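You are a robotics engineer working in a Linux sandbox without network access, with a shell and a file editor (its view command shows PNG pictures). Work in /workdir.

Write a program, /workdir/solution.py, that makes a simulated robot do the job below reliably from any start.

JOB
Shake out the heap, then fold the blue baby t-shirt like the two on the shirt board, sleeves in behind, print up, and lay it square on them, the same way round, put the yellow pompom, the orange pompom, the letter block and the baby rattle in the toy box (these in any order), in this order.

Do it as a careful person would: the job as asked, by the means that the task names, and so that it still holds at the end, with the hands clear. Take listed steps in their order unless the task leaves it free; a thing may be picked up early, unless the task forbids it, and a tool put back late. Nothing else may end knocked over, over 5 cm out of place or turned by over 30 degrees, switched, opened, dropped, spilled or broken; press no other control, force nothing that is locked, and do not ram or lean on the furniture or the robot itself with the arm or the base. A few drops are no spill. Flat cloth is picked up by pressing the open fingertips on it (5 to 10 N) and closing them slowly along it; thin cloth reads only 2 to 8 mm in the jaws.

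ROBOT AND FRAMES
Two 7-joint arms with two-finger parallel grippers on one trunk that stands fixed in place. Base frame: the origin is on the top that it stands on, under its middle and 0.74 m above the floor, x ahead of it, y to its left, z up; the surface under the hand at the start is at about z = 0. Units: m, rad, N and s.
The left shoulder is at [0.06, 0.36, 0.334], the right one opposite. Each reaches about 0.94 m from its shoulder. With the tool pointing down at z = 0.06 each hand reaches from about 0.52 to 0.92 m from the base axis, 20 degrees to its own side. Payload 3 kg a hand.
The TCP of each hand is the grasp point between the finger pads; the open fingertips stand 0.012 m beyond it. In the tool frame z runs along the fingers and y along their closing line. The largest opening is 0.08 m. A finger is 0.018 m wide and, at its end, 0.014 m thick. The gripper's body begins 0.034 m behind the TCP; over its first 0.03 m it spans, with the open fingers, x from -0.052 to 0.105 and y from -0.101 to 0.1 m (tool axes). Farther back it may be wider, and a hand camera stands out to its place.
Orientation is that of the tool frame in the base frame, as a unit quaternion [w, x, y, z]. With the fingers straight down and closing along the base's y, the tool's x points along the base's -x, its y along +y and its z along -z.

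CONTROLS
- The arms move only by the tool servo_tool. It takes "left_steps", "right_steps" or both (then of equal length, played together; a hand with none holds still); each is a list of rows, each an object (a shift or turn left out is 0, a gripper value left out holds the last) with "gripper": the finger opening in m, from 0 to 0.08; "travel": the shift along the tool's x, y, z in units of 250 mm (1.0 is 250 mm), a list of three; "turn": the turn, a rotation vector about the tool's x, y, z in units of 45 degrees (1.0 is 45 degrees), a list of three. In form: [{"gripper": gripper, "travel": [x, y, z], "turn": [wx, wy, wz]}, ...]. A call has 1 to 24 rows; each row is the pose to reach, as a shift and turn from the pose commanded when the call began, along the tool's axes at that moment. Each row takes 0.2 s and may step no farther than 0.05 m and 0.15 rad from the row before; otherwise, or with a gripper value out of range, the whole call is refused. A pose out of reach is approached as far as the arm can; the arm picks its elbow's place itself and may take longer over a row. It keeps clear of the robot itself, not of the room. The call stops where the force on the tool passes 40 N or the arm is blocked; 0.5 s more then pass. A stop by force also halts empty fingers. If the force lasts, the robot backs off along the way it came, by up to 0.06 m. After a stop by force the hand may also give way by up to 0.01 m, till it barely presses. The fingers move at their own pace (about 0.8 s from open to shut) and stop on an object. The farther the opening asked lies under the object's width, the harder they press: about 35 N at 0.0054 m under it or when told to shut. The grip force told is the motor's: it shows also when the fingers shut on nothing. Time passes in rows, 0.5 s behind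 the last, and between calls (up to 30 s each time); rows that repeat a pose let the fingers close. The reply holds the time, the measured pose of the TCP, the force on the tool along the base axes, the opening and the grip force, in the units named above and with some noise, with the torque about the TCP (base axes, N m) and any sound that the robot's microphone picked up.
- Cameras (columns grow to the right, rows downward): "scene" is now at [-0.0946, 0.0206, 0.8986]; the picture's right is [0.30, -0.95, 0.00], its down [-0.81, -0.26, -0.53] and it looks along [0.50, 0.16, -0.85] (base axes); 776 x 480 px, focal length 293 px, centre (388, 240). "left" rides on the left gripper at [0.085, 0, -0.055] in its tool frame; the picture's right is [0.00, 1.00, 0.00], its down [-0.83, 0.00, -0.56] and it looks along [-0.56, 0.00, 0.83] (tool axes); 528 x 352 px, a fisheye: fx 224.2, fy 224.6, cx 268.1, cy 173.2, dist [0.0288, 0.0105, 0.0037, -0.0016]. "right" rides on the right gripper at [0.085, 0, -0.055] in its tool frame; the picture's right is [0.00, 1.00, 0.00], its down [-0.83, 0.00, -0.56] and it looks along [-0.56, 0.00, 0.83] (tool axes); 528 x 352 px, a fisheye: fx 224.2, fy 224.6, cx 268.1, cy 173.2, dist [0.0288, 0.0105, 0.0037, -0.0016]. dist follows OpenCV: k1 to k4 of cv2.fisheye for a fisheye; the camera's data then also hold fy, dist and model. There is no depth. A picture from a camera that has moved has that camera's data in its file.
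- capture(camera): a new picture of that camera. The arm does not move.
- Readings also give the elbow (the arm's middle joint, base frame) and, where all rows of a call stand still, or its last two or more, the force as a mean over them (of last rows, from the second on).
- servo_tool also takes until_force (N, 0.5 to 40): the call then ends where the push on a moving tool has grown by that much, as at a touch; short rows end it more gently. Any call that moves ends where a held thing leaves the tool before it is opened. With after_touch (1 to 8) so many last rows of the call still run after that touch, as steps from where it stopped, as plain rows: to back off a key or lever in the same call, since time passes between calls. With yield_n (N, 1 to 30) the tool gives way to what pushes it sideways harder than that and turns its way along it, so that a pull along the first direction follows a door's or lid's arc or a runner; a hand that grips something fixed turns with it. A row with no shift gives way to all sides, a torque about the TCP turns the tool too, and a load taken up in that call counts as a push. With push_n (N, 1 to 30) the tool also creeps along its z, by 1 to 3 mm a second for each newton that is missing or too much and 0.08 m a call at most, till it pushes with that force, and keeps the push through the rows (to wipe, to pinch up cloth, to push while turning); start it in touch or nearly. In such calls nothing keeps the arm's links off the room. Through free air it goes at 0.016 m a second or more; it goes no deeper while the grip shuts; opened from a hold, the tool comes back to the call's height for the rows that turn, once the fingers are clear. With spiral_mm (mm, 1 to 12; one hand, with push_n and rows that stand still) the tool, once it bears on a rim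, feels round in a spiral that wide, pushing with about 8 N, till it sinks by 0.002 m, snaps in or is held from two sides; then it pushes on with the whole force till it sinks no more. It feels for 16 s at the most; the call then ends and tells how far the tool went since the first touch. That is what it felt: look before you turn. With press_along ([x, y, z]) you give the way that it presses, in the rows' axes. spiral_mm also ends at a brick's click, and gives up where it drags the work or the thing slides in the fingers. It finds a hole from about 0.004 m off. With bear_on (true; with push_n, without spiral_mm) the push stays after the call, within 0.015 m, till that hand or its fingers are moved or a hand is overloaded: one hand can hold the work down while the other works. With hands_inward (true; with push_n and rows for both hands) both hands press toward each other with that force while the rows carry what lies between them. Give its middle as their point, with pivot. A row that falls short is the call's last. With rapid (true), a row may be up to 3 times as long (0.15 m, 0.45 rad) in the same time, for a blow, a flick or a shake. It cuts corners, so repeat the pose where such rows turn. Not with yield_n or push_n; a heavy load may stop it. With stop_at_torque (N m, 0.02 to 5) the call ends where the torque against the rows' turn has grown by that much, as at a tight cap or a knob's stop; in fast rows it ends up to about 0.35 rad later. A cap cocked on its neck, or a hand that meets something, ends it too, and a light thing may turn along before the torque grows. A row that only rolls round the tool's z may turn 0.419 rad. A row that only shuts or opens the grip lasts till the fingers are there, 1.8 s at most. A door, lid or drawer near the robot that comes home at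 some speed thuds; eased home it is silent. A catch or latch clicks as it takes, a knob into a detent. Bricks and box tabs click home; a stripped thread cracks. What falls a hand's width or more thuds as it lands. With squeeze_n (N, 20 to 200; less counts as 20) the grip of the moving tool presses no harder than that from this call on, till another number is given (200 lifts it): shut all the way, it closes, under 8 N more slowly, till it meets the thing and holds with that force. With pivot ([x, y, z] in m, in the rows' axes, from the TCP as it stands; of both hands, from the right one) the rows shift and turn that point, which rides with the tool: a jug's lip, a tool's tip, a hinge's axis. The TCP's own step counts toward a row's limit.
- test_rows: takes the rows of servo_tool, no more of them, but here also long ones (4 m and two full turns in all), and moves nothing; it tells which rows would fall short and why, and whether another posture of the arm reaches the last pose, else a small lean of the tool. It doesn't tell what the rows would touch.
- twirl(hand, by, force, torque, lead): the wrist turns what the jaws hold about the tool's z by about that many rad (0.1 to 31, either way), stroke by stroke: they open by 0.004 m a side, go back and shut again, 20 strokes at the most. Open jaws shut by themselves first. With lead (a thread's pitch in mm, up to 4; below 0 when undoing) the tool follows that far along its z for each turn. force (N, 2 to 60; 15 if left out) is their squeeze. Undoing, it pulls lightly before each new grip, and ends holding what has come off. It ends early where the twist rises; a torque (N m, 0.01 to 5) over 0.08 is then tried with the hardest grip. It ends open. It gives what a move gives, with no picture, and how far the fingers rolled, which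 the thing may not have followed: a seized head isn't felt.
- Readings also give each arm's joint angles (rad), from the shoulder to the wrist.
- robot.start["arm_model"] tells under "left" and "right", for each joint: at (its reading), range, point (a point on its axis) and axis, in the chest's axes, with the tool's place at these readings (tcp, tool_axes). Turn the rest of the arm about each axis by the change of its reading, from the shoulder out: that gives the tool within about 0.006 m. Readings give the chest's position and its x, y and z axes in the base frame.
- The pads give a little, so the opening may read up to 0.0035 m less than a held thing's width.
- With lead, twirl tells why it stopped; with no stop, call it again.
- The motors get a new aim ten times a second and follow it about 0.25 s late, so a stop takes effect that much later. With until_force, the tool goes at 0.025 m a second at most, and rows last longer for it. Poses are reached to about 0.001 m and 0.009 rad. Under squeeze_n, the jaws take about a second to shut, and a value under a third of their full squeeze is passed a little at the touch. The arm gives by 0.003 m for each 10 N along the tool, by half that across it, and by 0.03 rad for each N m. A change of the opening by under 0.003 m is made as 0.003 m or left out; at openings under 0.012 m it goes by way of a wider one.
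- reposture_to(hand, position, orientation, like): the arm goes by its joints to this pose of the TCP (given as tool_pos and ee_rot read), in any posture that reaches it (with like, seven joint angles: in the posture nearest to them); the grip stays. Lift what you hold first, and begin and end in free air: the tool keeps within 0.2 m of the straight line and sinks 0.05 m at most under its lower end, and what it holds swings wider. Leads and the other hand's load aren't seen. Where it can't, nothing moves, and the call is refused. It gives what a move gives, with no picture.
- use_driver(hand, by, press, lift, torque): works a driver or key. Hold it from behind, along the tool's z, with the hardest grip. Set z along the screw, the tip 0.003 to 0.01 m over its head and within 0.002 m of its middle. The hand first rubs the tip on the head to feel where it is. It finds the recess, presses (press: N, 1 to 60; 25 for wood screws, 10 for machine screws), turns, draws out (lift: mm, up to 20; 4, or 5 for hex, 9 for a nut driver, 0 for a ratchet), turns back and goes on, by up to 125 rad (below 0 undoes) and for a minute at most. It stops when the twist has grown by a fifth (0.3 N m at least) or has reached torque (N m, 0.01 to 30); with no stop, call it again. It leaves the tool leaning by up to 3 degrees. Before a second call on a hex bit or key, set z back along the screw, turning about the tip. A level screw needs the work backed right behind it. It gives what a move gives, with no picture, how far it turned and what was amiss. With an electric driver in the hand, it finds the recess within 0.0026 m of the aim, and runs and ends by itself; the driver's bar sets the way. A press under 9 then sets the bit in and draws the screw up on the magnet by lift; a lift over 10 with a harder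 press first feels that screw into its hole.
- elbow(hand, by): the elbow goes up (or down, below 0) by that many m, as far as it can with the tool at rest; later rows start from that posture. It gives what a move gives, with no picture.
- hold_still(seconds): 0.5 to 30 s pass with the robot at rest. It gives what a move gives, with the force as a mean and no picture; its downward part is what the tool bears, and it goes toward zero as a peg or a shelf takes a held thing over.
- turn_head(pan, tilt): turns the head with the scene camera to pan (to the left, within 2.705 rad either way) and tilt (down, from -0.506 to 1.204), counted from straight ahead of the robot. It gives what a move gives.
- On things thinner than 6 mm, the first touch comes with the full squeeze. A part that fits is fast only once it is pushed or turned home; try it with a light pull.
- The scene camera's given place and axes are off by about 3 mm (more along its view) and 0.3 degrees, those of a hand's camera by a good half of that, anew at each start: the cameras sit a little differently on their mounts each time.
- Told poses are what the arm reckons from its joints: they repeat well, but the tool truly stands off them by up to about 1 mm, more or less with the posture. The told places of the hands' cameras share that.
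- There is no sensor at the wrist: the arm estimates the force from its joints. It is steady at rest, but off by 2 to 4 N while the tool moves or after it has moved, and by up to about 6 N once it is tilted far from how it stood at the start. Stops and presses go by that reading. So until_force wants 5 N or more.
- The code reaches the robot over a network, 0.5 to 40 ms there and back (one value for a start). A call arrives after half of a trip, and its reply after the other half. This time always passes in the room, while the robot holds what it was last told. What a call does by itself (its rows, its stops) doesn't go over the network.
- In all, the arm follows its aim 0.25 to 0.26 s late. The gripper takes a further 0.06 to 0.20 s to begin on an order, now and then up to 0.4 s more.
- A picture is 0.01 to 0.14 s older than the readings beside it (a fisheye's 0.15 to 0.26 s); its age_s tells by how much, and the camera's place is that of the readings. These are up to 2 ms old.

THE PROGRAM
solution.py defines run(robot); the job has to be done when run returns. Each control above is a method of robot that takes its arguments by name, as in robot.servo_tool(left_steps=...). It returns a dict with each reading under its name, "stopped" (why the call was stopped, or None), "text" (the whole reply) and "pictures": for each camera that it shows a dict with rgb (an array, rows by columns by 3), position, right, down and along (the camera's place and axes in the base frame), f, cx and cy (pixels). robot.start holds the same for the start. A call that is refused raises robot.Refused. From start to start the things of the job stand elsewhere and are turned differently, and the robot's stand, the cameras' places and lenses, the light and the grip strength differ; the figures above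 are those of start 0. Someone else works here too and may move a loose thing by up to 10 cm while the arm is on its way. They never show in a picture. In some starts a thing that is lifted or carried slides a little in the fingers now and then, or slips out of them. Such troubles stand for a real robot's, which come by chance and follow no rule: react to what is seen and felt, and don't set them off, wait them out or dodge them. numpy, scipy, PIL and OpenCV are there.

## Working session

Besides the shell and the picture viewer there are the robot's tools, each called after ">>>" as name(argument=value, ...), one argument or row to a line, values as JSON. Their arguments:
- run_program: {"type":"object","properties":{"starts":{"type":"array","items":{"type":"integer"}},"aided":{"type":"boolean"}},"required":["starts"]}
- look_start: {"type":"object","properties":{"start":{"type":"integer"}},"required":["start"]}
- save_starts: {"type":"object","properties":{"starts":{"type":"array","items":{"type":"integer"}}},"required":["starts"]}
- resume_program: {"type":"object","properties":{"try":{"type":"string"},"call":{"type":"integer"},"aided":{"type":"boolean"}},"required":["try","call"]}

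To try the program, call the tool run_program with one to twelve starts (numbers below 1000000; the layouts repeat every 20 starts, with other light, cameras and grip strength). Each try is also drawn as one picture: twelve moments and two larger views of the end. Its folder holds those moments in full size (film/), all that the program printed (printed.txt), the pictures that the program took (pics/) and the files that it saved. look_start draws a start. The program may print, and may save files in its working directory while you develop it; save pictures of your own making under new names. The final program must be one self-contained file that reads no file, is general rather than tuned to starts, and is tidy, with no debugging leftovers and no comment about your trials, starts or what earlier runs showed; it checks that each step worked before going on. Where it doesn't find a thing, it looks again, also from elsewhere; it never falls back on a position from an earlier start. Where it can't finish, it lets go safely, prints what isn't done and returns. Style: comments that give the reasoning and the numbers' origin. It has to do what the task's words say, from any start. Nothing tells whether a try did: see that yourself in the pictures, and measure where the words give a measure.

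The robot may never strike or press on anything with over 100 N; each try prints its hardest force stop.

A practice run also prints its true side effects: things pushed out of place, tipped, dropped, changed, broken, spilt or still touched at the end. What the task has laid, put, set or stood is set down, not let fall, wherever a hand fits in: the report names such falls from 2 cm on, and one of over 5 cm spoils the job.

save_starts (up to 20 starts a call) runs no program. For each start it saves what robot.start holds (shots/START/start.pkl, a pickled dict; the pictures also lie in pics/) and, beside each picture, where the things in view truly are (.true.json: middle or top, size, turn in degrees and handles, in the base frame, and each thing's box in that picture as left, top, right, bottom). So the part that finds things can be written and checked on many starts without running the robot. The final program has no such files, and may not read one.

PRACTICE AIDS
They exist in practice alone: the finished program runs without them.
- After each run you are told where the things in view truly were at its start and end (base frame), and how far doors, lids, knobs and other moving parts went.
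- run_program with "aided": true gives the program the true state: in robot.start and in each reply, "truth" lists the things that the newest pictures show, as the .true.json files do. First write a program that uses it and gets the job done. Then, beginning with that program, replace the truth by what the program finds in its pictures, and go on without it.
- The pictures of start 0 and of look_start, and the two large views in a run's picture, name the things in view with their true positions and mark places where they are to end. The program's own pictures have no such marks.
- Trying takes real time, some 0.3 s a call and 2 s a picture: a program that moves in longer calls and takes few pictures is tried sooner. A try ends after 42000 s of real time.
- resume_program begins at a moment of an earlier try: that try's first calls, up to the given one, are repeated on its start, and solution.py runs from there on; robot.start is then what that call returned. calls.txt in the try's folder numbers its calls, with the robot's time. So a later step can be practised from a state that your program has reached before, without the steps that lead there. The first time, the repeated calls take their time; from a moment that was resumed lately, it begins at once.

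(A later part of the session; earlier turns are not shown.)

```bash
cd /workdir; cat src/55_model.py
```

```text
# ---------------------------------------------------------------- the shirt's shape

# The shirt's own axes: the first runs from the hem to the collar, the second across. The outline
# was measured on the shirt lying flat: hem, side, armpit, sleeve, shoulder, neck.
HALF_SHIRT = np.array([(0, 0), (0, 0.128), (0.192, 0.130), (0.181, 0.180), (0.249, 0.215), (0.304, 0.117),
                       (0.341, 0.048), (0.331, 0.028), (0.328, 0)])
SHIRT = Outline(np.vstack([HALF_SHIRT, HALF_SHIRT[-2:0:-1] * (1, -1)]))
SHIRT_LENGTH, PRINT_AT = 0.341, np.array([0.22, 0])
# Folded, it has the fold at one end and the collar at the other.
BUNDLE = Outline([(-0.089, -0.078), (0.073, -0.085), (0.089, -0.048), (0.078, 0), (0.089, 0.048), (0.073, 0.085), (-0.089, 0.078)])

BITE = 0.022            # a pinch takes in this much cloth from the edge

# The strip is about as wide as the pile; folds close up 0.01 inside these creases. It tapers a
# little, so that the lower half hides under the upper.
SIDE_CREASE = np.array([(0, 0.083), (0.32, 0.092)])
SIDE_GRIPS = np.array([(0.022, 0.128 - BITE), (0.232, 0.206 - BITE)])
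# The cross fold leaves the upper half as long as the pile, after its bend has taken up some 0.01.
# Its grips lie far out on the shoulders, where they hold the folded-in sleeves too.
CROSS_CREASE = np.array([(0.158, 0), (0.158, 1)])
CROSS_GRIPS = np.array([(0.305, 0.066), (0.305, -0.066)])
FOLDS = [(SIDE_GRIPS, SIDE_CREASE), (SIDE_GRIPS * (1, -1), SIDE_CREASE * (1, -1)), (CROSS_GRIPS, CROSS_CREASE)]


class Hold:
    """Two points by which the shirt hangs open, because it lies to one side of their line."""

    def __init__(self, *grips):
        self.grips = np.array(grips)
        line = Place(self.grips.mean(0), bearing(self.grips[1] - self.grips[0]) + np.pi / 2)
        if line.own((SHIRT_LENGTH / 2, 0))[0] > 0:
            line.heading += np.pi
        ahead, aside = line.own(SHIRT.points).T
        self.out, self.drop = line.heading, -ahead.min()
        near = (ahead > -0.06) & (np.abs(aside) < length(self.grips[1] - self.grips[0]) / 2 + 0.035)
        self.edge, self.half = Outline(SHIRT.polygon, near), aside[near] > 0

    def find(self, places, blob):
        """A place of the shirt at which its own edge shows round both points, or None."""
        # Pleats may have drawn this edge a few cm toward the rest of the shirt. With three quarters
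        # of the shirt open, an edge that is off the outline is only wavy.
        for place in places + [self.edge.settle(place, blob, within=0.04) for place in places[:1]]:
            shown = self.edge.shown(place, blob)
            least = 0 if blob.area > 0.075 and place is places[0] else 0.5 if self is HEM else 0.4
            if (min(shown[self.half].mean(), shown[~self.half].mean()) >= least
                    and beyond(blob.polygon, place.world(self.grips)).max() < 0.012):
                return place
        return None


# Hung from the hem, the shirt lands smooth. The other holds serve to bring the hem free.
HEM, SHOULDERS = Hold((BITE, 0.112), (BITE, -0.112)), Hold((0.288, 0.105), (0.288, -0.105))
HOLDS = [HEM, SHOULDERS, Hold(*SIDE_GRIPS), Hold(*SIDE_GRIPS * (1, -1))]
# The two corners that lie farthest apart; the half with the shoulders hangs lower.
DIAGONAL = Hold((0.02, -0.11), (0.235, 0.19))


def print_is_up(place, blob):
    # A flap may cover most of the duck; its head alone is some 80 cells.
    return (length(place.own(GRID[blob.view.duck() & blob.hull().mask]) - PRINT_AT) < 0.045).sum() > 25


def lies_flat(place, blob):
    """Nothing sticks out and the body lies open. The sleeves may be curled, since they go inside."""
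    missing = beyond(blob.polygon, place.world(SHIRT.points))
    along, across = np.abs(SHIRT.points).T
    body, collar = (along < 0.16) | (across < 0.11), along > 0.31
    return (SHIRT.shown(place, blob)[body].mean() > 0.7 and beyond(SHIRT.polygon, place.own(blob.rim)).max() < 0.025
            and missing[body].max() < 0.024 and missing[collar].max() < 0.02)


def span(place, blob, first=-1.0, last=1.0):
    """The least and greatest own coordinates of a blob, within a stretch along its first axis."""
    own = place.own(blob.points)
    own = own[(own[:, 0] > first) & (own[:, 0] < last)]
    if not len(own):
        raise Setback('the shirt is not where it was left')
    return np.percentile(own, [0.3, 99.7], axis=0)


def mirrored(points, crease):
    line = Place(crease[0], bearing(crease[1] - crease[0]))
    return line.world(line.own(points) * (1, -1))


# ---------------------------------------------------------------- planning for two hands

PINCH_OPENING = 0.04    # so the outer finger lands beside the cloth and sweeps the edge up
PINCH_HEIGHT = FINGERTIP + 0.003
LAY_HEIGHT = FINGERTIP + 0.008      # laid cloth is let go just over its two layers
DRAG = 0.025            # laid cloth is drawn on by this much, which pulls it straight
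WIPE = 0.03             # the opened jaws go on by this much, which lays the held edge down
# Leaning the hands makes room between the arms. In a pinch both fingertips have to stay level.
PINCH_LEANS = np.array([0, 0.12, -0.12, 0.24, -0.24, 0.34, -0.34])
FREE_LEANS = np.vstack([(0, 0), *(lean * unit(np.arange(8) * np.pi / 4) for lean in (0.2, 0.4))])
MOST_CROSSING = 1.8
LANDING_SCATTER = 0.012 * unit(np.arange(3) * 2 * np.pi / 3)    # a laid shirt ends about this far off its aim


def crossing(points):
    """How far the line from the right hand to the left is turned from that of the shoulders."""
    return wrap(bearing(points[0] - points[1]) - np.pi / 2)


def left_first(points):
    return points if points[0, 1] > points[1, 1] else points[::-1]


def points_of(poses):
    return np.array([poses[hand].at for hand in HANDS])


def astride(pose, out, opening=PINCH_OPENING):
    """The open hand's pose for a pinch: its inner finger stands where the shut jaws will."""
    return pose.but(at=pose.at + unit(out) * opening / 2, grip=opening)


class Planner:
    """Chooses poses and places by their cost: 0 with room to spare, else the squares of the lacking gaps.

    Pairs of points list the left hand's first. With `shifts`, a cost is given for each shift of the whole.
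    """

    def __init__(self, desk):
        self.desk = desk

    def crowding(self, hand, pose, shifts):
        """The cost of one pose. The limits of the arms are set on the safe side, those of the room are not."""
        gap = np.minimum(hand_room(self.desk.room, pose, shifts), self.desk.room(pose.at + shifts, pose.z - FINGERTIP) - 0.01)
        return 9 * lack(gap, 0.014) + 0.001 * pose.lean @ pose.lean + 0.01 * lack(-abs(wrist_turn(hand, pose)), 0.1 - WRIST_RANGE)

    def leaning(self, stages, leans, shifts):
        """The cost of both hands' poses in some stages, at their best leans, and the best few pairs of leans."""
        cost = 0
        for poses in stages:
            own = [np.stack([self.crowding(hand, poses[hand].but(lean=lean), shifts) for lean in leans], -1) for hand in HANDS]
            left, right = (poses[hand].at + shifts[..., None, :] + WRIST * leans for hand in HANDS)
            cost = (cost + own[0][..., :, None] + own[1][..., None, :]
                    + strain(left[..., :, None, :], right[..., None, :, :], poses['left'].z))
        ranks = cost.reshape(-1, len(leans) ** 2).min(0).argsort()[:8]
        return cost.min((-1, -2)), [dict(zip(HANDS, leans[list(divmod(rank, len(leans)))])) for rank in ranks]

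    def pinch(self, points, out, shifts=np.zeros(2), then=None):
        """The cost of a pinch at an edge that faces `out`, and its best few pairs of poses.

        The cameras are turned outward. `then` are points to which the hands go on.
        """
        facing = out + np.pi / 2 * np.sign(wrap(bearing(points[0] - points[1]) - out))
        poses = {'left': Pose(points[0], PINCH_HEIGHT, facing + np.pi), 'right': Pose(points[1], PINCH_HEIGHT, facing)}
        stages = [each(poses, lambda pose: astride(pose, out))]
        if then is not None:
            stages.append({hand: poses[hand].but(at=at, z=2 * PINCH_HEIGHT) for hand, at in zip(HANDS, then)})
        cost, ranks = self.leaning(stages, np.outer(PINCH_LEANS, unit(facing)), shifts)
        return cost, [{hand: poses[hand].but(lean=leans[hand]) for hand in HANDS} for leans in ranks]

    def carried(self, poses, points, z, shifts=np.zeros(2)):
        """The cost and the poses of two hands that have gone to other points, turning with their line."""
        turn = crossing(points) - crossing(points_of(poses))
        poses = {hand: Pose(at, z, poses[hand].facing + turn) for hand, at in zip(HANDS, points)}
        cost, ranks = self.leaning([poses], FREE_LEANS, shifts)
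        return cost, {hand: poses[hand].but(lean=ranks[0][hand]) for hand in HANDS}

    def takings(self, place, hold, shifts=np.zeros(2)):
        """The ways to take a hold, as cost, pairs of poses and which hand has which point of the shirt."""
        return [(*self.pinch(place.world(grips), place.heading + hold.out, shifts), grips)
                for grips in (hold.grips, hold.grips[::-1]) if abs(crossing(place.world(grips))) < MOST_CROSSING]

    def taking(self, place, hold, shifts):
        return np.min([taking[0] for taking in self.takings(place, hold, shifts)], 0)

    def fold(self, grips, crease, shifts=np.zeros(2)):
        """The cost, pairs of poses and the outward bearing for carrying two points over a crease."""
        out = bearing(grips[0] - mirrored(grips[0], crease))
        ways = [self.pinch(points, out, shifts, then=mirrored(points, crease))
                for points in (grips, grips[::-1]) if abs(crossing(points)) < MOST_CROSSING]
        return np.min([way[0] for way in ways], 0), min(ways, key=lambda way: way[0].min())[1], out

    def overlap(self, points, shifts, wanted):
        return lack(self.desk.room(points + shifts[..., None, :], 0.002).min(-1), wanted)

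    def folding(self, place, shifts=np.zeros(2)):
        """The cost of folding the shirt where it lies, and of turning the right wrist to tow it off."""
        towing = Pose(place.world(CROSS_CREASE[0]) + shifts.reshape(-1, 2).mean(0), 0, place.heading + np.pi / 2)
        return (sum(self.fold(place.world(grips), place.world(crease), shifts)[0] for grips, crease in FOLDS)
                + 0.03 * lack(-abs(wrist_turn('right', towing)), 0.2 - WRIST_RANGE))

    def landings(self, hold, grips, poses, flips):
        """Where to lay a held shirt, best first, as cost, place, the hands' last points and their way.

        The next hold has to be easy to take there; after a hold by the hem, the folding counts most.
        """
        xs, ys = np.arange(0.3, 0.56, 0.02), self.desk.lane + np.arange(-0.14, 0.11, 0.01)
        middles, found = np.stack(np.meshgrid(xs, ys), -1).reshape(-1, 2), []
        for flip, heading in itertools.product(flips, np.radians(np.arange(0, 360, 10))):
            place, face = Place(-SHIRT_LENGTH / 2 * unit(heading), heading), -1 if flip else 1
            ends, way = place.world(grips * (1, face)), unit(heading + face * hold.out)
            if abs(crossing(ends)) > MOST_CROSSING:
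                continue
            lies = [place]
            if hold is DIAGONAL:
                # It isn't known which hand has the sleeve, so the mirror image is as likely.
                lies.append(Place(mirrored(place.at, ends.mean(0) + np.outer((0, 1), way)), 2 * bearing(way) - heading))
            cost = 0
            for lie in lies:
                cloth = lie.world(SHIRT.points[::3])
                cloth = cloth[(cloth - ends[0]) @ way < 0.03]
                cost += (self.overlap(cloth, middles, 0.012) + self.overlap(cloth, middles - DRAG * way, 0.005)
                         + 0.001 * self.overlap(cloth, middles, 0.1)) / len(lies)
                if hold is HEM:
                    cost += self.folding(lie, middles) + 0.2 * self.taking(lie, HEM, middles)
                else:
                    cost += self.taking(lie, SHOULDERS if hold is DIAGONAL else HEM, middles) / len(lies)
            cost += self.carried(poses, ends - (hold.drop + 2 * DRAG) * way, hold.drop + 0.1, middles)[0]
            cost += self.carried(poses, ends, LAY_HEIGHT, middles)[0]
            best = middles[cost.argmin()]
            found.append((cost.min(), Place(place.at + best, heading), ends + best, way))
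        return sorted(found, key=lambda landing: landing[0])

    def spread(self, poses, middle, line, apart, z):
        return self.carried(poses, middle + np.outer((0.5, -0.5), apart * unit(line + np.pi / 2)), z)[1]

    def laying(self, poses, ends, way, drop):
        """The hands' paths from a hold to hanging behind the landing, and from there down onto it."""
        start, height = points_of(poses), drop + 0.11
        first, last, apart = crossing(start), crossing(ends), length(start[0] - start[1])
        # The edge that stands in the jaws comes to lie 0.012 farther on than they are.
        here, there = start.mean(0), ends.mean(0) - 0.012 * way
        behind = there - (drop + 2 * DRAG) * way
        # The hands keep their distance while their line turns, so the cloth stays spread.
        lifting = [(here + t * (behind - here), first + t * (last - first), height)
                   for t in np.linspace(0, 1, 2 + int(abs(last - first) / 0.4))]
        # Going down as fast as ahead lays the cloth without drawing it; the last stretch draws it straight.
        laying = [(behind, last, drop + 0.035), (there - DRAG * way, last, LAY_HEIGHT + 0.02), (there, last, LAY_HEIGHT)]
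        stages = [each(poses, lambda pose: pose.but(z=max(pose.z, 0.08)))]
        stages += [self.spread(poses, middle, line, apart, z) for middle, line, z in lifting + laying]
        return [{hand: [stage[hand] for stage in part] for hand in HANDS} for part in (stages[:-3], stages[-3:])]
```

```bash
cd /workdir; cat src/60_shirt.py
```

```text
# ---------------------------------------------------------------- handling the shirt

ROUNDS, FOLDINGS = 12, 4    # the shirt is taken up this often at most to get it flat, and folded this often


def edge_near(on_cloth, at, out, bite, slide):
    """A point near `at` that lies `bite` inside an edge facing `out`; it may slide along that edge."""
    runs, found = np.arange(-0.09, 0.05, 0.002), []
    for aside in np.arange(-slide, slide + 0.001, 0.005):
        ray = Place(at, out).world(np.column_stack([runs, np.full(len(runs), aside)]))
        # The middle half of a finger has to be on the cloth.
        inside = np.all([on_cloth(ray + side * unit(out + np.pi / 2)) for side in (-0.004, 0.004)], 0)
        last = len(runs) - 1 - inside[::-1].argmax()
        if 8 <= last < len(runs) - 1 and inside[last - 8:last].all():
            # The edge of a corner that is tucked under falls back faster than this allows for.
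            found.append((runs[last] - 0.7 * abs(aside), ray[last] - bite * unit(out)))
    if not found:
        raise Setback('the edge of the shirt is no longer where it was seen')
    return max(found, key=lambda option: option[0])[1]


def descent(pose, out):
    """The open hand's way down to a pinch."""
    return [astride(pose, out).raised(pose.z + 0.125), astride(pose, out)]


def arcs(poses, crease, layers):
    """The paths of pinched cloth over a crease to its mirror image, flat enough to leave it slack."""
    goals = {}
    for hand, pose in poses.items():
        end = mirrored(pose.at, crease)
        middle, rise = (pose.at + end) / 2, np.clip(0.4 * length(end - pose.at), 0.04, 0.09)
        # Each layer of the shirt lies about 0.005 thick.
        low = FINGERTIP + 0.005 * (layers + 1)
        goals[hand] = [pose.but(at=middle + (pose.at - middle) * np.cos(t), z=pose.z + (low - pose.z) * t / np.pi + rise * np.sin(t))
                       for t in np.linspace(0, np.pi, 7)[1:]]
    return goals


class Shirt:
    """Everything that is done to the blue shirt."""

    def __init__(self, rig, desk):
        self.rig, self.desk, self.plan = rig, desk, Planner(desk)
        self.holding, self.shaken, self.stretches = set(), False, 0

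    # ---- looking

    def seen_by(self, cameras, z=0.004):
        blob = TopView([self.rig.picture(camera) for camera in cameras], z).shirt()
        if blob is None:
            raise Setback('the shirt is not in view')
        return blob

    def look(self):
        """The shirt from the head, with the arms out of the way; failing that, from a hand."""
        self.rig.park()
        try:
            return self.seen_by(['scene'])
        except Setback:
            self.rig.move({'left': Pose((0.3, 0.2), 0.45, -0.5), 'right': Pose((0.3, -0.3), 0.45, 0)}, rest=1)
            return self.seen_by(HANDS)

    def look_closely(self, place):
        """The whole shirt from both hands, one over each end; their cameras are the better aligned."""
        ends = left_first(place.world([(0.02, 0), (0.31, 0)]))
        self.rig.aim_for(self.plan.carried(self.plan.pinch(ends, place.heading + np.pi / 2)[1][0], ends, 0.27)[1], rest=1)
        return self.seen_by(HANDS, 0.006)

    # ---- handling cloth

    def can(self, goals):
        """Whether the hands have room all along their paths, and the arms can follow."""
        poses = itertools.chain(*self.rig.paths(goals, 0.03, 0.3).values())
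        return all(hand_room(self.desk.room, pose) > -0.003 for pose in poses) and self.rig.reaches(goals)

    def pinch(self, blob, poses, out, ground=0.0, bite=BITE, slide=0.03):
        """Pinch the edge of the cloth at one or two poses, which were planned on `blob`.

        A last look from just above puts them right; the correction is given back as a function of points.
        """
        opening = max(PINCH_OPENING, bite + 0.018)
        self.rig.move(each(poses, lambda pose: astride(pose, out, opening).raised(ground + 0.14)), rest=1)
        near = self.seen_by(poses, ground + 0.004)
        known = Outline(blob.polygon - blob.centre)
        shift = known.settle(Place(blob.centre, 0), near)
        if np.mean(np.abs(beyond(known.polygon, shift.own(near.rim))) < 0.008) < 0.6:
            shift = Place(blob.centre, 0)

        def corrected(points):
            return shift.world(points - blob.centre)

        def on_cloth(points):
            return np.where(near.view.sees(points), beyond(near.polygon, points), beyond(known.polygon, shift.own(points))) < 0

        out += shift.heading
        poses = each(poses, lambda pose: pose.but(at=edge_near(on_cloth, corrected(pose.at), out, bite, slide),
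                                                  facing=pose.facing + shift.heading))
        self.rig.move(each(poses, lambda pose: astride(pose, out, opening).raised(ground + 0.045)))
        self.rig.feel_down(each(poses, lambda pose: astride(pose, out, opening).raised(ground + 0.006)))
        # Pressed, even the folded shirt is only 0.007 thick; a hand that stops much higher has met something else.
        if any(self.rig.pose(hand).z > ground + FINGERTIP + 0.018 for hand in poses):
            raise Setback('a hand did not get down to the cloth')
        # The hand follows the closing jaws so that the inner finger stands still and drags nothing.
        paths = {}
        for hand in poses:
            start = self.rig.pose(hand)
            paths[hand] = [start.but(at=start.at - unit(out) * t * opening / 2, grip=(1 - t) * opening)
                           for t in (0, 0, 0.2, 0.4, 0.6, 0.8, 1)]
        self.holding |= set(poses)
        self.rig.play(paths, push_n=7)
        # Easing off the desk keeps the last squeeze from wedging the fingers against it.
        self.rig.play({hand: [self.rig.pose(hand).but(z=self.rig.pose(hand).z + 0.002, grip=0)] for hand in poses})
        self.check_hold()
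        return {hand: pose.but(z=self.rig.pose(hand).z, grip=0) for hand, pose in poses.items()}, corrected

    def check_hold(self):
        # Empty jaws read 0; the thinnest hold reads 0.0015.
        if any(self.rig.opening(hand) < 0.0007 for hand in self.holding):
            raise Setback('the cloth is not in the jaws')

    def carry(self, goals, **options):
        self.rig.move(goals, **options)
        self.check_hold()

    def release(self, hands, way=np.zeros(2), room=None):
        """Let go, and wipe the edge that stood in the jaws down along `way`, as far as there is room."""
        self.rig.grip({hand: self.rig.opening(hand) + 0.014 for hand in hands})
        self.holding -= set(hands)
        room, goals = room or self.desk.room, {}
        for hand in hands:
            pose, runs = self.rig.pose(hand), np.linspace(0, WIPE, 7)[:, None] * way
            # The leading finger ends 0.025 ahead of the TCP.
            free = (hand_room(room, pose, runs) > 0.002) & (room(pose.at + runs + 0.025 * way, pose.z - FINGERTIP) > 0.004)
            pose = pose.but(at=pose.at + runs[max(np.cumprod(free).sum() - 1, 0)])
            goals[hand] = [pose, pose, pose.but(z=pose.z + 0.04), pose.but(z=pose.z + 0.09, grip=PINCH_OPENING)]
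        self.rig.aim_for(goals, step=0.03)

    def shake(self, times):
        """Jerk the hands down and up by 0.08, as fast as rows go."""
        paths = {}
        for hand in self.holding:
            pose = self.rig.pose(hand)
            paths[hand] = [pose.but(z=pose.z - 0.08), pose] * times + [pose]
        self.rig.play(paths, rapid=True)
        self.check_hold()

    def put_down(self):
        """After a setback: free the hands, laying what still hangs in them down along the lane."""
        held = [hand for hand in self.holding if self.rig.opening(hand) > 0.0007 and self.rig.pose(hand).z > 0.1][:1]
        free = [hand for hand in HANDS if hand not in held]
        self.holding = set()
        self.rig.grip(dict.fromkeys(free, PINCH_OPENING))
        self.rig.park(free)
        for hand in held:
            pose, facing = self.rig.pose(hand), -0.6 if hand == 'left' else 0.6
            self.rig.aim_for({hand: [pose.but(z=0.45, lean=(0, 0)), Pose((0.53, self.desk.lane), 0.45, facing),
                                     Pose((0.3, self.desk.lane), 0.06, facing)]})
            self.release([hand])

    # ---- shaking out

    def pinch_tip(self, hand, blob, merit, bite=BITE):
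        """Pinch the shirt at the best point of its rim that the hand has room for."""
        tried = []
        for point in blob.rim[np.argsort(-merit(blob.rim))]:
            if any(length(point - other) < 0.025 for other in tried):
                continue
            tried.append(point)
            out = bearing(point - blob.points[length(blob.points - point) < 0.045].mean(0))
            at = point - bite * unit(out)
            ground = self.desk.ground(at)
            pose = Pose(at, ground + PINCH_HEIGHT, facing_for(hand, at, out, like=-0.5 if hand == 'left' else 0.4))
            start = astride(pose, out)
            if (hand_room(self.desk.room, start) > 0.004 and self.desk.room(start.at, ground + 0.005) > -0.004
                    and self.can({hand: [*descent(pose, out), pose]})):
                return self.pinch(blob, {hand: pose}, out, ground, bite, slide=0.015)[0][hand]
        raise Setback('no edge of the shirt can be reached')

    def loosen(self, blob):
        """Lift the heap by its rim, shake it and draw it toward the robot: a corner trails farthest."""
        lane = self.desk.lane
        hand, facing = ('left', -0.6) if length(blob.centre - SHOULDER['left']) < 0.72 else ('right', 0.4)
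        self.rig.move({hand: Pose(blob.centre - 0.02 * unit(facing), 0.28, facing, PINCH_OPENING)}, rest=1)
        blob = self.seen_by([hand], self.desk.ground(blob.centre) + 0.012)
        # A deep grip would lift the heap as a clump, so the point that stands out most is taken.
        pose = self.pinch_tip(hand, blob, lambda rim: length(rim - blob.centre), bite=0.03)
        # From corner to corner the shirt is 0.43 long.
        high = Pose((0.45, lane + 0.02), 0.53, facing)
        self.carry({hand: [pose.but(z=pose.z + 0.135), high]})
        self.shake(3)
        self.shaken = True
        near = 0.21 if hand == 'left' else 0.28
        self.carry({hand: [high.but(at=(0.53, lane), z=0.45), high.but(at=(0.53, lane), z=0.36), high.but(at=(near, lane), z=0.04)]})
        self.release([hand])

    def stretch_out(self, blob, toward):
        """Hang the shirt from the corner that lies farthest `toward`, then from that and the lowest one.

        Laid down from there it is smooth, with at most a fold along the line between the two.
        """
        lane, far = self.desk.lane, min(self.desk.wall - 0.11, 0.65)
        pose = self.pinch_tip('right', blob, lambda rim: rim @ unit(toward))
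        high, low = Pose((0.27, lane), 0.55, 0.3), Pose((far, lane), 0.05, 0)
        self.carry({'right': [pose.but(z=0.15), high]})
        self.shake(3)
        self.carry({'right': [high.but(at=(0.22, lane), z=0.44), low]})
        poses = {'left': self.pinch_tip('left', self.seen_by(['scene'], 0.008), lambda rim: -rim[:, 0]), 'right': low}
        # The left hand swings away from the right arm; then both draw apart till the cloth is taut.
        apart, middle, line = length(poses['left'].at - low.at), np.array([0.45, lane + 0.1]), 0.9
        hanging = self.plan.spread(poses, middle, line, apart - 0.02, 0.36)
        self.carry({hand: [poses[hand].but(z=0.1, at=poses[hand].at - (0.01 * (hand == 'right'), 0)), hanging[hand]] for hand in HANDS})
        poses = self.tauten(hanging, min(apart + 0.05, 0.4))
        # If this has been needed before, the best landing didn't serve, so a later one is begun with.
        self.stretches += 1
        for cost, target, ends, way in self.plan.landings(DIAGONAL, DIAGONAL.grips, poses, (False, True))[3 * (self.stretches - 1):]:
            lifting, laying = self.plan.laying(poses, ends, way, DIAGONAL.drop)
            if self.can({hand: lifting[hand] + laying[hand] for hand in HANDS}):
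                note('stretch to', target.world((0.17, 0)), np.degrees(target.heading).round(), 'way', np.degrees(bearing(way)).round(), 'cost', np.sqrt(cost).round(3))
                return self.lay(poses, ends, way, DIAGONAL.drop)
        raise Setback('there is no room to lay the shirt down')

    def tauten(self, poses, most):
        """Draw the hands apart till the cloth pulls, or to the most that can lie between them."""
        line = poses['left'].at - poses['right'].at
        if most - length(line) < 0.006:
            return poses
        step, signs = unit(bearing(line)), {'left': 0.5, 'right': -0.5}
        goals = {hand: poses[hand].but(at=poses[hand].at + signs[hand] * (most - length(line)) * step) for hand in HANDS}
        slack = 0.008 if self.rig.play(self.rig.paths(goals, 0.008, 0.1), until_force=5) else 0
        self.check_hold()
        return {hand: poses[hand].but(at=self.rig.pose(hand).at - signs[hand] * slack * step) for hand in HANDS}

    # ---- laying out flat, print down

    def lay(self, poses, ends, way, drop, width=0):
        """Lift the shirt, draw out pleats till the hands are `width` apart, shake it and lay it down."""
        lifting = self.plan.laying(poses, ends, way, drop)[0]
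        self.carry(lifting)
        poses = self.tauten({hand: lifting[hand][-1] for hand in HANDS}, width)
        self.shake(2)
        self.carry(self.plan.laying(poses, ends, way, drop)[1], step=0.035)
        self.release(HANDS, way)

    def lay_out(self, place, blob, hold):
        """Take a hold and lay the shirt anew, from the hem with the print down; False if there is no way to."""
        flips, out, options = [print_is_up(place, blob)] if hold is HEM else [False, True], place.heading + hold.out, []
        for cost, ranked, grips in self.plan.takings(place, hold):
            for poses in itertools.islice((poses for poses in ranked if self.can(each(poses, lambda pose: descent(pose, out)))), 1):
                options += [(cost + more, *landing, poses) for more, *landing in self.plan.landings(hold, grips, poses, flips)[:12]]
        options.sort(key=lambda option: option[0])
        # From the hem, a landing where the three folds can be made comes first, better still with room to spare.
        for spares, (cost, target, ends, way, poses) in itertools.product((LANDING_SCATTER, [(0, 0)], []), options):
            lifting, laying = self.plan.laying(poses, ends, way, hold.drop)
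            if ((hold is not HEM or all(self.foldable(Place(target.at + spare, target.heading)) for spare in spares))
                    and self.can({hand: descent(poses[hand], out) + lifting[hand] + laying[hand] for hand in HANDS})):
                note('lay_out', HOLDS.index(hold), 'flips', flips, 'from', place.world((0.17, 0)), np.degrees(place.heading).round(), 'to', target.world((0.17, 0)), np.degrees(target.heading).round(), 'cost', np.sqrt(cost).round(3), 'spares', len(spares), 'crossing', np.degrees([crossing(points_of(poses)), crossing(ends)]).round())
                self.lay(self.pinch(blob, poses, out)[0], ends, way, hold.drop, length(ends[0] - ends[1]))
                return True
        note('no way for hold', HOLDS.index(hold), len(options))
        return False

    def open_out(self):
        """Shake the shirt out and bring it to lie flat and print down where it can be folded; gives its place."""
        taken, tried_at = [], dict.fromkeys(HOLDS, np.inf)
        for _ in range(ROUNDS):
            try:
                blob = self.look()
                places = SHIRT.find(blob)
                place, flat = places[0], lies_flat(places[0], blob)
                # A fold across the shirt lets either end match the outline, so close rivals count too.
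                places = [rival for rival in places if SHIRT.score(rival, blob) > 0.55 * SHIRT.score(place, blob)]
                note('open_out: area', round(blob.area, 4), 'shown', SHIRT.shown(place, blob).mean().round(2), 'flat', flat, 'up', print_is_up(place, blob), 'holds', [HOLDS.index(h) for h in HOLDS if h.find(places, blob)], 'cost', np.sqrt(self.plan.folding(place)).round(3), 'at', place.world((0.17, 0)), np.degrees(place.heading).round())
                if self.shaken and flat and not print_is_up(place, blob) and self.foldable(place):
                    return place
                # Even folded twice the shirt covers more than this.
                heaped = not self.shaken or blob.area < 0.035
                # A hold that has just left the shirt rumpled yields to the next; one that failed isn't taken on the same lie.
                order = sorted(HOLDS, key=lambda hold: HOLDS.index(hold) + 1.5 * ([hold] == taken[-1:] and not flat))
                for hold in [] if heaped or len(taken) > 4 else order:
                    free = length(blob.centre - tried_at[hold]) > 0.004 and hold.find(places, blob)
                    tried_at[hold] = blob.centre
                    if free and self.lay_out(free, blob, hold):
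                        taken.append(hold)
                        break
                else:
                    taken = []
                    if heaped:
                        self.loosen(blob)
                        blob = self.look()
                    self.stretch_out(blob, 0 if heaped else np.pi / 2)
                tried_at = dict.fromkeys(HOLDS, np.inf)
            except Setback as setback:
                report(setback)
                self.put_down()
        raise GiveUp('the shirt could not be laid out flat')

    # ---- folding

    def way_to_fold(self, grips, crease):
        """The best poses from which the arms can carry two points over a crease, or None."""
        _, ranked, out = self.plan.fold(grips, crease)
        for poses in ranked:
            over = arcs(poses, crease, 3)
            if self.can({hand: descent(poses[hand], out) + over[hand] for hand in HANDS}):
                return poses, out
        return None

    def foldable(self, place):
        folds = sorted(((place.world(grips), place.world(crease)) for grips, crease in FOLDS), key=lambda fold: -self.plan.fold(*fold)[0])
        return all(self.way_to_fold(*fold) for fold in folds)

    def turn_over(self, blob, grips, crease, layers, bite, slide):
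        way = self.way_to_fold(grips, crease)
        if way is None:
            self.rig.park()
            way = self.way_to_fold(grips, crease)
        if way is None:
            raise Setback('the arms cannot make the next fold where the shirt lies')
        note('fold leans', [round(float(p.lean @ unit(p.facing)), 2) for p in way[0].values()])
        poses, corrected = self.pinch(blob, *way, bite=bite, slide=slide)
        self.carry(arcs(poses, corrected(crease), layers), step=0.03)
        if layers == 4: self.rig.picture('left'); self.rig.picture('right')  # dev
        self.release(HANDS, -unit(way[1]))

    def fold_sides(self, place):
        """Turn both sides in, sleeves and all; gives the place and the look of the strip."""
        blob = self.look_closely(place)
        place = SHIRT.settle(place, blob)
        for layers, side in enumerate((1, -1), 2):
            self.turn_over(blob, place.world(SIDE_GRIPS * (1, side)), place.world(SIDE_CREASE * (1, side)), layers, BITE, 0.02)
            blob = self.look_closely(place)
            edges = np.array([np.max(side * span(place, blob, a, a + 0.06)[:, 1]) for a in np.arange(0, 0.3, 0.06)])
            note('side', side, 'edges', edges, 'length', span(place, blob)[:, 0])
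            if edges.max() > 0.112:
                raise Setback('a side of the shirt did not fold in straight')
        return place, blob

    def fold_across(self, place, blob):
        """Bring the collar down over the hem, which turns the print up; gives the middle of the bundle."""
        hem, collar = span(place, blob)[:, 0]
        low, high = span(place, blob, collar - 0.08, collar - 0.04)[:, 1]
        note('strip', hem, collar, low, high)
        grips = [(collar - SHIRT_LENGTH + CROSS_GRIPS[0, 0], side) for side in (high - 0.014, low + 0.014)]
        crease = CROSS_CREASE + ((hem + collar - SHIRT_LENGTH) / 2, 0)
        self.turn_over(blob, place.world(grips), place.world(crease), 4, 0.028, 0)
        return place.world((hem + 0.075, 0))
```

```bash
cd /workdir; cat src/65_stack.py src/80_main.py dev/log.py dev/w.py
```

```text
# ---------------------------------------------------------------- onto the pile

# The left hand doesn't reach the pile, and hung from one hand for long the folded shirt falls open. So the
# right hand tows it by the middle of its fold to the far end of the pile and lifts it only for the last hop.
# It follows like a trailer whose axle is the middle of the part that still lies on the desk. By the axle's way
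# to go, these are the hand's height and its lead over the axle, from the catenary of 0.15 of dragged cloth.
TO_GO, TOW_HEIGHTS, TOW_LEADS = (0, 0.06, 0.12, 0.2), (0.197, 0.14, 0.095, 0.04), (0.02, 0.05, 0.085, 0.11)
TOW_END = 0.11          # the axle stops on the pile's axis, 0.02 short of its far end
# Dragged cloth would take the top shirt along, so the hand comes down on an arc round the collar end.
# These are its distances from the last point and its heights over the pile.
HOP = np.array([(0.115, 0.151), (0.085, 0.136), (0.06, 0.116), (0.03, 0.084), (0.015, 0.062), (0, 0.027)])


def curves(start, goal, radii):
    """The ways from one place to another by an arc, a straight and an arc, as points and headings."""
    def arc(centre, first, last, radius):
        turn = np.sign(radius) * (np.sign(radius) * (last - first) % (2 * np.pi))
        headings = first + np.linspace(0, turn, 2 + int(abs(turn) / 0.1))
        return centre - radius * unit(headings + np.pi / 2), headings

    for first, last in itertools.product((*radii, *-np.array(radii)), repeat=2):
        a, b = start.world((0, first)), goal.world((0, last))
        if length(b - a) > abs(first - last):
            line = bearing(b - a) + np.arcsin((first - last) / length(b - a))
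            leaving = arc(a, start.heading, line, first)
            arriving = arc(b, leaving[1][-1], goal.heading, last)
            straight = np.linspace(leaving[0][-1], arriving[0][0], 2 + int(length(b - a) / 0.01))[1:-1]
            yield (np.vstack([leaving[0], straight, arriving[0]]),
                   np.r_[leaving[1], np.full(len(straight), leaving[1][-1]), arriving[1]])


def towing(at, z, facing):
    """A pose of the right hand; close to its own foot the arm gets down only with the tool's top leaning outward."""
    arm = at - SHOULDER['right']
    lean = np.clip((0.31 - length(arm)) / WRIST, 0, 0.45)
    # The lean dips one end of the gripper's body, which has to stay off the cloth.
    return Pose(at, z + 0.025 * lean, facing, 0, lean * unit(bearing(arm)))


class Bundle:
    """The folded shirt as a hand's camera sees it from above."""

    def __init__(self, blob):
        self.blob, duck = blob, GRID[blob.view.duck() & blob.mask]
        if len(duck) < 100:
            raise Setback('the print of the folded shirt does not show')
        # The print lies toward the fold, away from the collar.
        sides = np.radians(cv2.minAreaRect(blob.polygon.astype(np.float32))[2]) + np.arange(4) * np.pi / 2
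        place = BUNDLE.settle(Place(blob.centre, sides[(unit(sides) @ (blob.centre - duck.mean(0))).argmax()]), blob)
        low, high = span(place, blob)
        self.place, self.sides = Place(place.world((low + high) / 2), place.heading), high - low
        self.fill, self.duck = blob.area / self.sides.prod(), self.place.own(duck.mean(0))
        self.grip = np.array([BITE - self.sides[0] / 2, 0])
        note('bundle', self.place.at, np.degrees(self.place.heading).round(1), 'sides', self.sides, 'fill', round(self.fill, 2), 'duck', self.duck, len(duck))

    def neat(self):
        """Of the pile's size, filling its rectangle and with the print in the middle; 0.025 is what the job allows."""
        return np.abs(self.sides - PILE_SIZE).max() < 0.022 and self.fill > 0.88 and abs(self.duck[1]) < 0.02

    def lies_on(self, pile):
        """Whether it lies square on the pile; the job allows edges 0.025 inside the pile's or 0.015 over them."""
        over = span(pile, self.blob) * [[-1], [1]] - PILE_SIZE / 2
        note('over', over.ravel(), 'turn', np.degrees(wrap(self.place.heading - pile.heading)).round(1))
        return -0.022 < over.min() and over.max() < 0.014 and abs(wrap(self.place.heading - pile.heading)) < 0.17


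class Stacker:
    """Brings the folded shirt onto the pile with the right hand."""

    def __init__(self, shirt):
        self.shirt, self.rig, self.desk = shirt, shirt.rig, shirt.desk

    def find_pile_again(self):
        for shift in (0, 0.08, -0.06):
            self.rig.aim_for({'right': overhead('right', self.desk.pile.at + (shift, 0), 0.32 + abs(shift))}, rest=1)
            pile = find_pile([self.rig.picture('right')])
            if pile:
                # A print that lies astray on the board may suggest the wrong end for the collars.
                return self.desk.place_pile(Place(pile.at, self.desk.pile.heading + wrap(pile.heading - self.desk.pile.heading, np.pi)))
        raise Setback('the pile of folded shirts was not found')

    def look_at(self, middle):
        for _ in range(2):
            self.rig.aim_for({'right': overhead('right', middle, self.desk.ground(middle) + 0.274)}, rest=1)
            blob = self.shirt.seen_by(['right'], self.desk.ground(middle) + 0.012)
            if blob.whole and length(blob.centre - middle) < 0.06:
                return Bundle(blob)
            middle = blob.centre
        raise Setback('the folded shirt is not where it was left')

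    def hop(self, place, grip, facing):
        """The hand's poses for laying the hanging bundle at a place on the pile."""
        return [towing(place.world(grip + (back, 0)), PILE_TOP + z, facing) for back, z in HOP]

    def routes(self, bundle):
        """Ways to tow the bundle over the desk till it hangs at the far end of the pile, cheapest first.

        Each is its cost and the hand's points, heights and headings, about one row apart.
        """
        start = Place(bundle.place.world(bundle.grip + (TOW_LEADS[-1], 0)), bundle.place.heading + np.pi)
        goal, found = Place(self.desk.pile.world((TOW_END, 0)), self.desk.pile.heading + np.pi), []
        for axles, headings in curves(start, goal, (0.12, 0.09, 0.06, 0.04)):
            steps, turns = length(np.diff(axles, axis=0)), np.abs(np.diff(headings))
            gone = np.r_[0, np.cumsum(steps)]
            to_go = np.maximum(gone[-1] - gone, TO_GO[-1] - 3 * gone)
            heights, leads = np.interp(to_go, TO_GO, TOW_HEIGHTS), np.interp(to_go, TO_GO, TOW_LEADS)
            grips = axles + leads[:, None] * unit(headings)
            # The sides of the cloth trail from the fold to 0.04 behind the axle; the hop takes it over the pile.
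            sides = np.concatenate([at[:, None] + turned([(0, -0.08), (0, 0), (0, 0.08)], headings[:, None])
                                    for at in (axles + 1.2 * (grips - axles), axles, axles - 0.4 * (grips - axles))], 1)
            lifted = np.repeat(np.column_stack([heights - 0.07, 0 * heights, 0 * heights]), 3, 1)
            gaps = self.desk.room(sides, np.maximum(lifted, 0.01)).min(1)
            # Wide bends keep the bundle in shape.
            cost = lack(gaps.min(), 0.008) + 1e-6 * (turns ** 2 / (steps + 1e-6)).sum() + 1e-4 * gone[-1]
            rows = np.r_[0, np.cumsum(np.maximum(length(np.diff(np.c_[grips, heights], axis=0)) / 0.027, turns / 0.11) + 1e-9)]
            picked = np.linspace(0, rows[-1], int(rows[-1]) + 2)
            found.append((cost, np.column_stack([np.interp(picked, rows, values) for values in (*grips.T, heights, headings)])))
        return sorted(found, key=lambda route: route[0])

    def tows(self, bundle):
        """The hand's paths from the pinch to the release, best first, and whether they end on the pile."""
        pile, found = self.desk.pile, []
        for side in (np.pi / 2, -np.pi / 2):
            if self.desk.ground(bundle.place.at):
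                ways = [(0, self.hop(bundle.place, bundle.grip, bundle.place.heading + np.pi + side)[::-1])]
            else:
                ways = [(cost, [towing(row[:2], row[2], row[3] + side) for row in route]) for cost, route in self.routes(bundle)[:25]]
            for cost, poses in ways:
                poses = poses + self.hop(pile, bundle.grip, poses[-1].facing + wrap(pile.heading + np.pi + side - poses[-1].facing))
                twists = np.unwrap([wrist_turn('right', pose) for pose in poses])
                whole = np.abs(twists).max() < WRIST_RANGE + 0.2
                if not whole:
                    # The wrist can't make all of the turn: the bundle is let go on the way and taken anew.
                    poses = [pose for pose, _ in itertools.takewhile(
                        lambda item: abs(item[1]) < WRIST_RANGE and item[0].z < 0.055, zip(poses, twists))]
                if whole or len(poses) > 8:
                    poses[0] = poses[0].but(z=self.desk.ground(bundle.place.at) + PINCH_HEIGHT)
                    cost += 9 * lack(min(hand_room(self.desk.room, pose) for pose in poses[::2]), 0.012)
                    found.append((cost + 0.03 ** 2 * (not whole), poses, whole))
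        return sorted(found, key=lambda tow: tow[0])

    def tow(self, bundle):
        """Tow the bundle onto the pile, or a part of the way; gives where its middle should then be."""
        out, ground = bundle.place.heading + np.pi, self.desk.ground(bundle.place.at)
        for cost, poses, whole in self.tows(bundle)[:20]:
            if self.shirt.can({'right': descent(poses[0], out) + poses}):
                break
        else:
            raise Setback('there is no way to tow the folded shirt')
        note('tow cost', np.sqrt(cost).round(3), whole, 'path', [(self.desk.pile.own(p.at).round(2).tolist(), round(p.z, 2), round(np.degrees(wrap(p.facing - poses[-1].facing)))) for p in poses[::5]])
        held = self.shirt.pinch(bundle.blob, {'right': poses[0]}, out, ground, slide=0)[0]['right']
        if length(held.at - poses[0].at) > 0.02:
            raise Setback('the folded shirt has been moved')
        poses = [held.but(z=held.z + 0.02), *poses[1:]]
        # The hop has a call to itself, so that the bundle hangs no longer than it must.
        for part in (poses[:-22], poses[-22:]):
            if part:
                self.shirt.carry({'right': part}, step=0.05)
                self.rig.picture('right')  # dev
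        way = unit(out + poses[-1].facing - poses[0].facing)
        self.shirt.release(['right'], way, (lambda points, z: np.ones(points.shape[:-1])) if whole else None)
        return poses[-1].at + bundle.grip[0] * way

    def stack(self, middle, fussy):
        """Bring the bundle at `middle` to lie square on the pile. If `fussy`, an untidy one is a setback at once."""
        self.rig.park()
        for _ in range(5):
            self.find_pile_again()
            bundle = self.look_at(middle)
            on_pile = bundle.lies_on(self.desk.pile)
            if not bundle.neat() and (fussy or on_pile):
                raise Setback('the shirt is not folded neatly')
            if on_pile:
                return
            try:
                middle = self.tow(bundle)
            except Setback as setback:
                report(setback)
                self.shirt.put_down()
                middle = self.shirt.look().centre
        raise Setback('the folded shirt does not come to lie square on the pile')


# ---------------------------------------------------------------- the job

def fold_and_stack(rig, desk):
    shirt = Shirt(rig, desk)
    for tries_left in range(FOLDINGS - 1, -1, -1):
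        try:
            place, blob = shirt.fold_sides(shirt.open_out())
            return Stacker(shirt).stack(shirt.fold_across(place, blob), fussy=tries_left > 0)
        except Setback as setback:
            report(setback)
            shirt.put_down()
    raise GiveUp('the shirt does not lie neatly folded on the pile')


def box_toys(rig, desk):
    Toys(rig, desk).put_away()


def run(robot):
    rig = Rig(robot)
    try:
        desk = survey(rig)
    except (Setback, GiveUp) as trouble:
        print(f'Nothing is done: {trouble}.')
        return
    for step, job in ((fold_and_stack, 'the shirt'), (box_toys, 'the toys')):
        try:
            step(rig, desk)
        except (Setback, GiveUp) as trouble:
            print(f'Not done with {job}: {trouble}.')
    with contextlib.suppress(Setback):
        rig.park()


# ---- development only
import time, json, os
_LOG = open('log.txt', 'a'); _T0 = time.time()
try: LANE = int(os.getcwd().split('start')[-1])
except ValueError: LANE = 0
np.set_printoptions(precision=3, suppress=True, linewidth=200)
def note(*a): print(*a, file=_LOG, flush=True)
_call = Rig.call
_N = [0]
def _logged(self, tool, **kw):
    r = _call(self, tool, **kw); _N[0] += 1; l = self.state
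    if tool == 'capture':
        note(f"   #{_N[0]} pic {kw['camera']}")
        for t in r.get('truth', []) or []:
            if 'blue' in t['name']: note('      truth', json.dumps({k: t[k] for k in t if k not in ('name', 'box')}).replace(' ', ''))
    elif tool == 'test_rows':
        if 'every row' not in r['text']: note(f'   #{_N[0]} test:', r['text'][:230].replace('\n', ' '))
    else:
        hs = [h for h in HANDS if h + '_steps' in kw] or HANDS
        note(f"   #{_N[0]} [{time.time()-_T0:.0f}s t={l['t']:.1f}]", tool if tool != 'servo_tool' else len(kw[hs[0] + '_steps']), *[k for k in kw if 'steps' not in k],
             ' '.join(f"{h[0]}:{np.round(l[h+'_tool_pos'],3).tolist()} Fz{l[h+'_force'][2]:.0f} w{l[h+'_gripper_width']*1000:.1f} e{l[h+'_elbow'][2]:.2f}".replace(', ', ',') for h in hs), (l['stopped'] or '')[:110], 'SHORT' if 'out of reach' in r.get('text','') else '')
    return r
Rig.call = _logged
def report(s): note('SETBACK', str(s)[:300])
import traceback
def run(robot):
    global ROUNDS, FOLDINGS
    ROUNDS, FOLDINGS = 8, 1
    g=Rig(robot)
    try:
        d=survey(g); note('box',d.box.at,d.box.heading,'pile',d.pile.at,d.pile.heading,'lane',d.lane)
        fold_and_stack(g,d); note('DONE')
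    except Exception as e:
        note('FAILED',traceback.format_exc()[-300:] if not isinstance(e,(GiveUp,Setback)) else e)
    g.park(); g.picture('scene')
```

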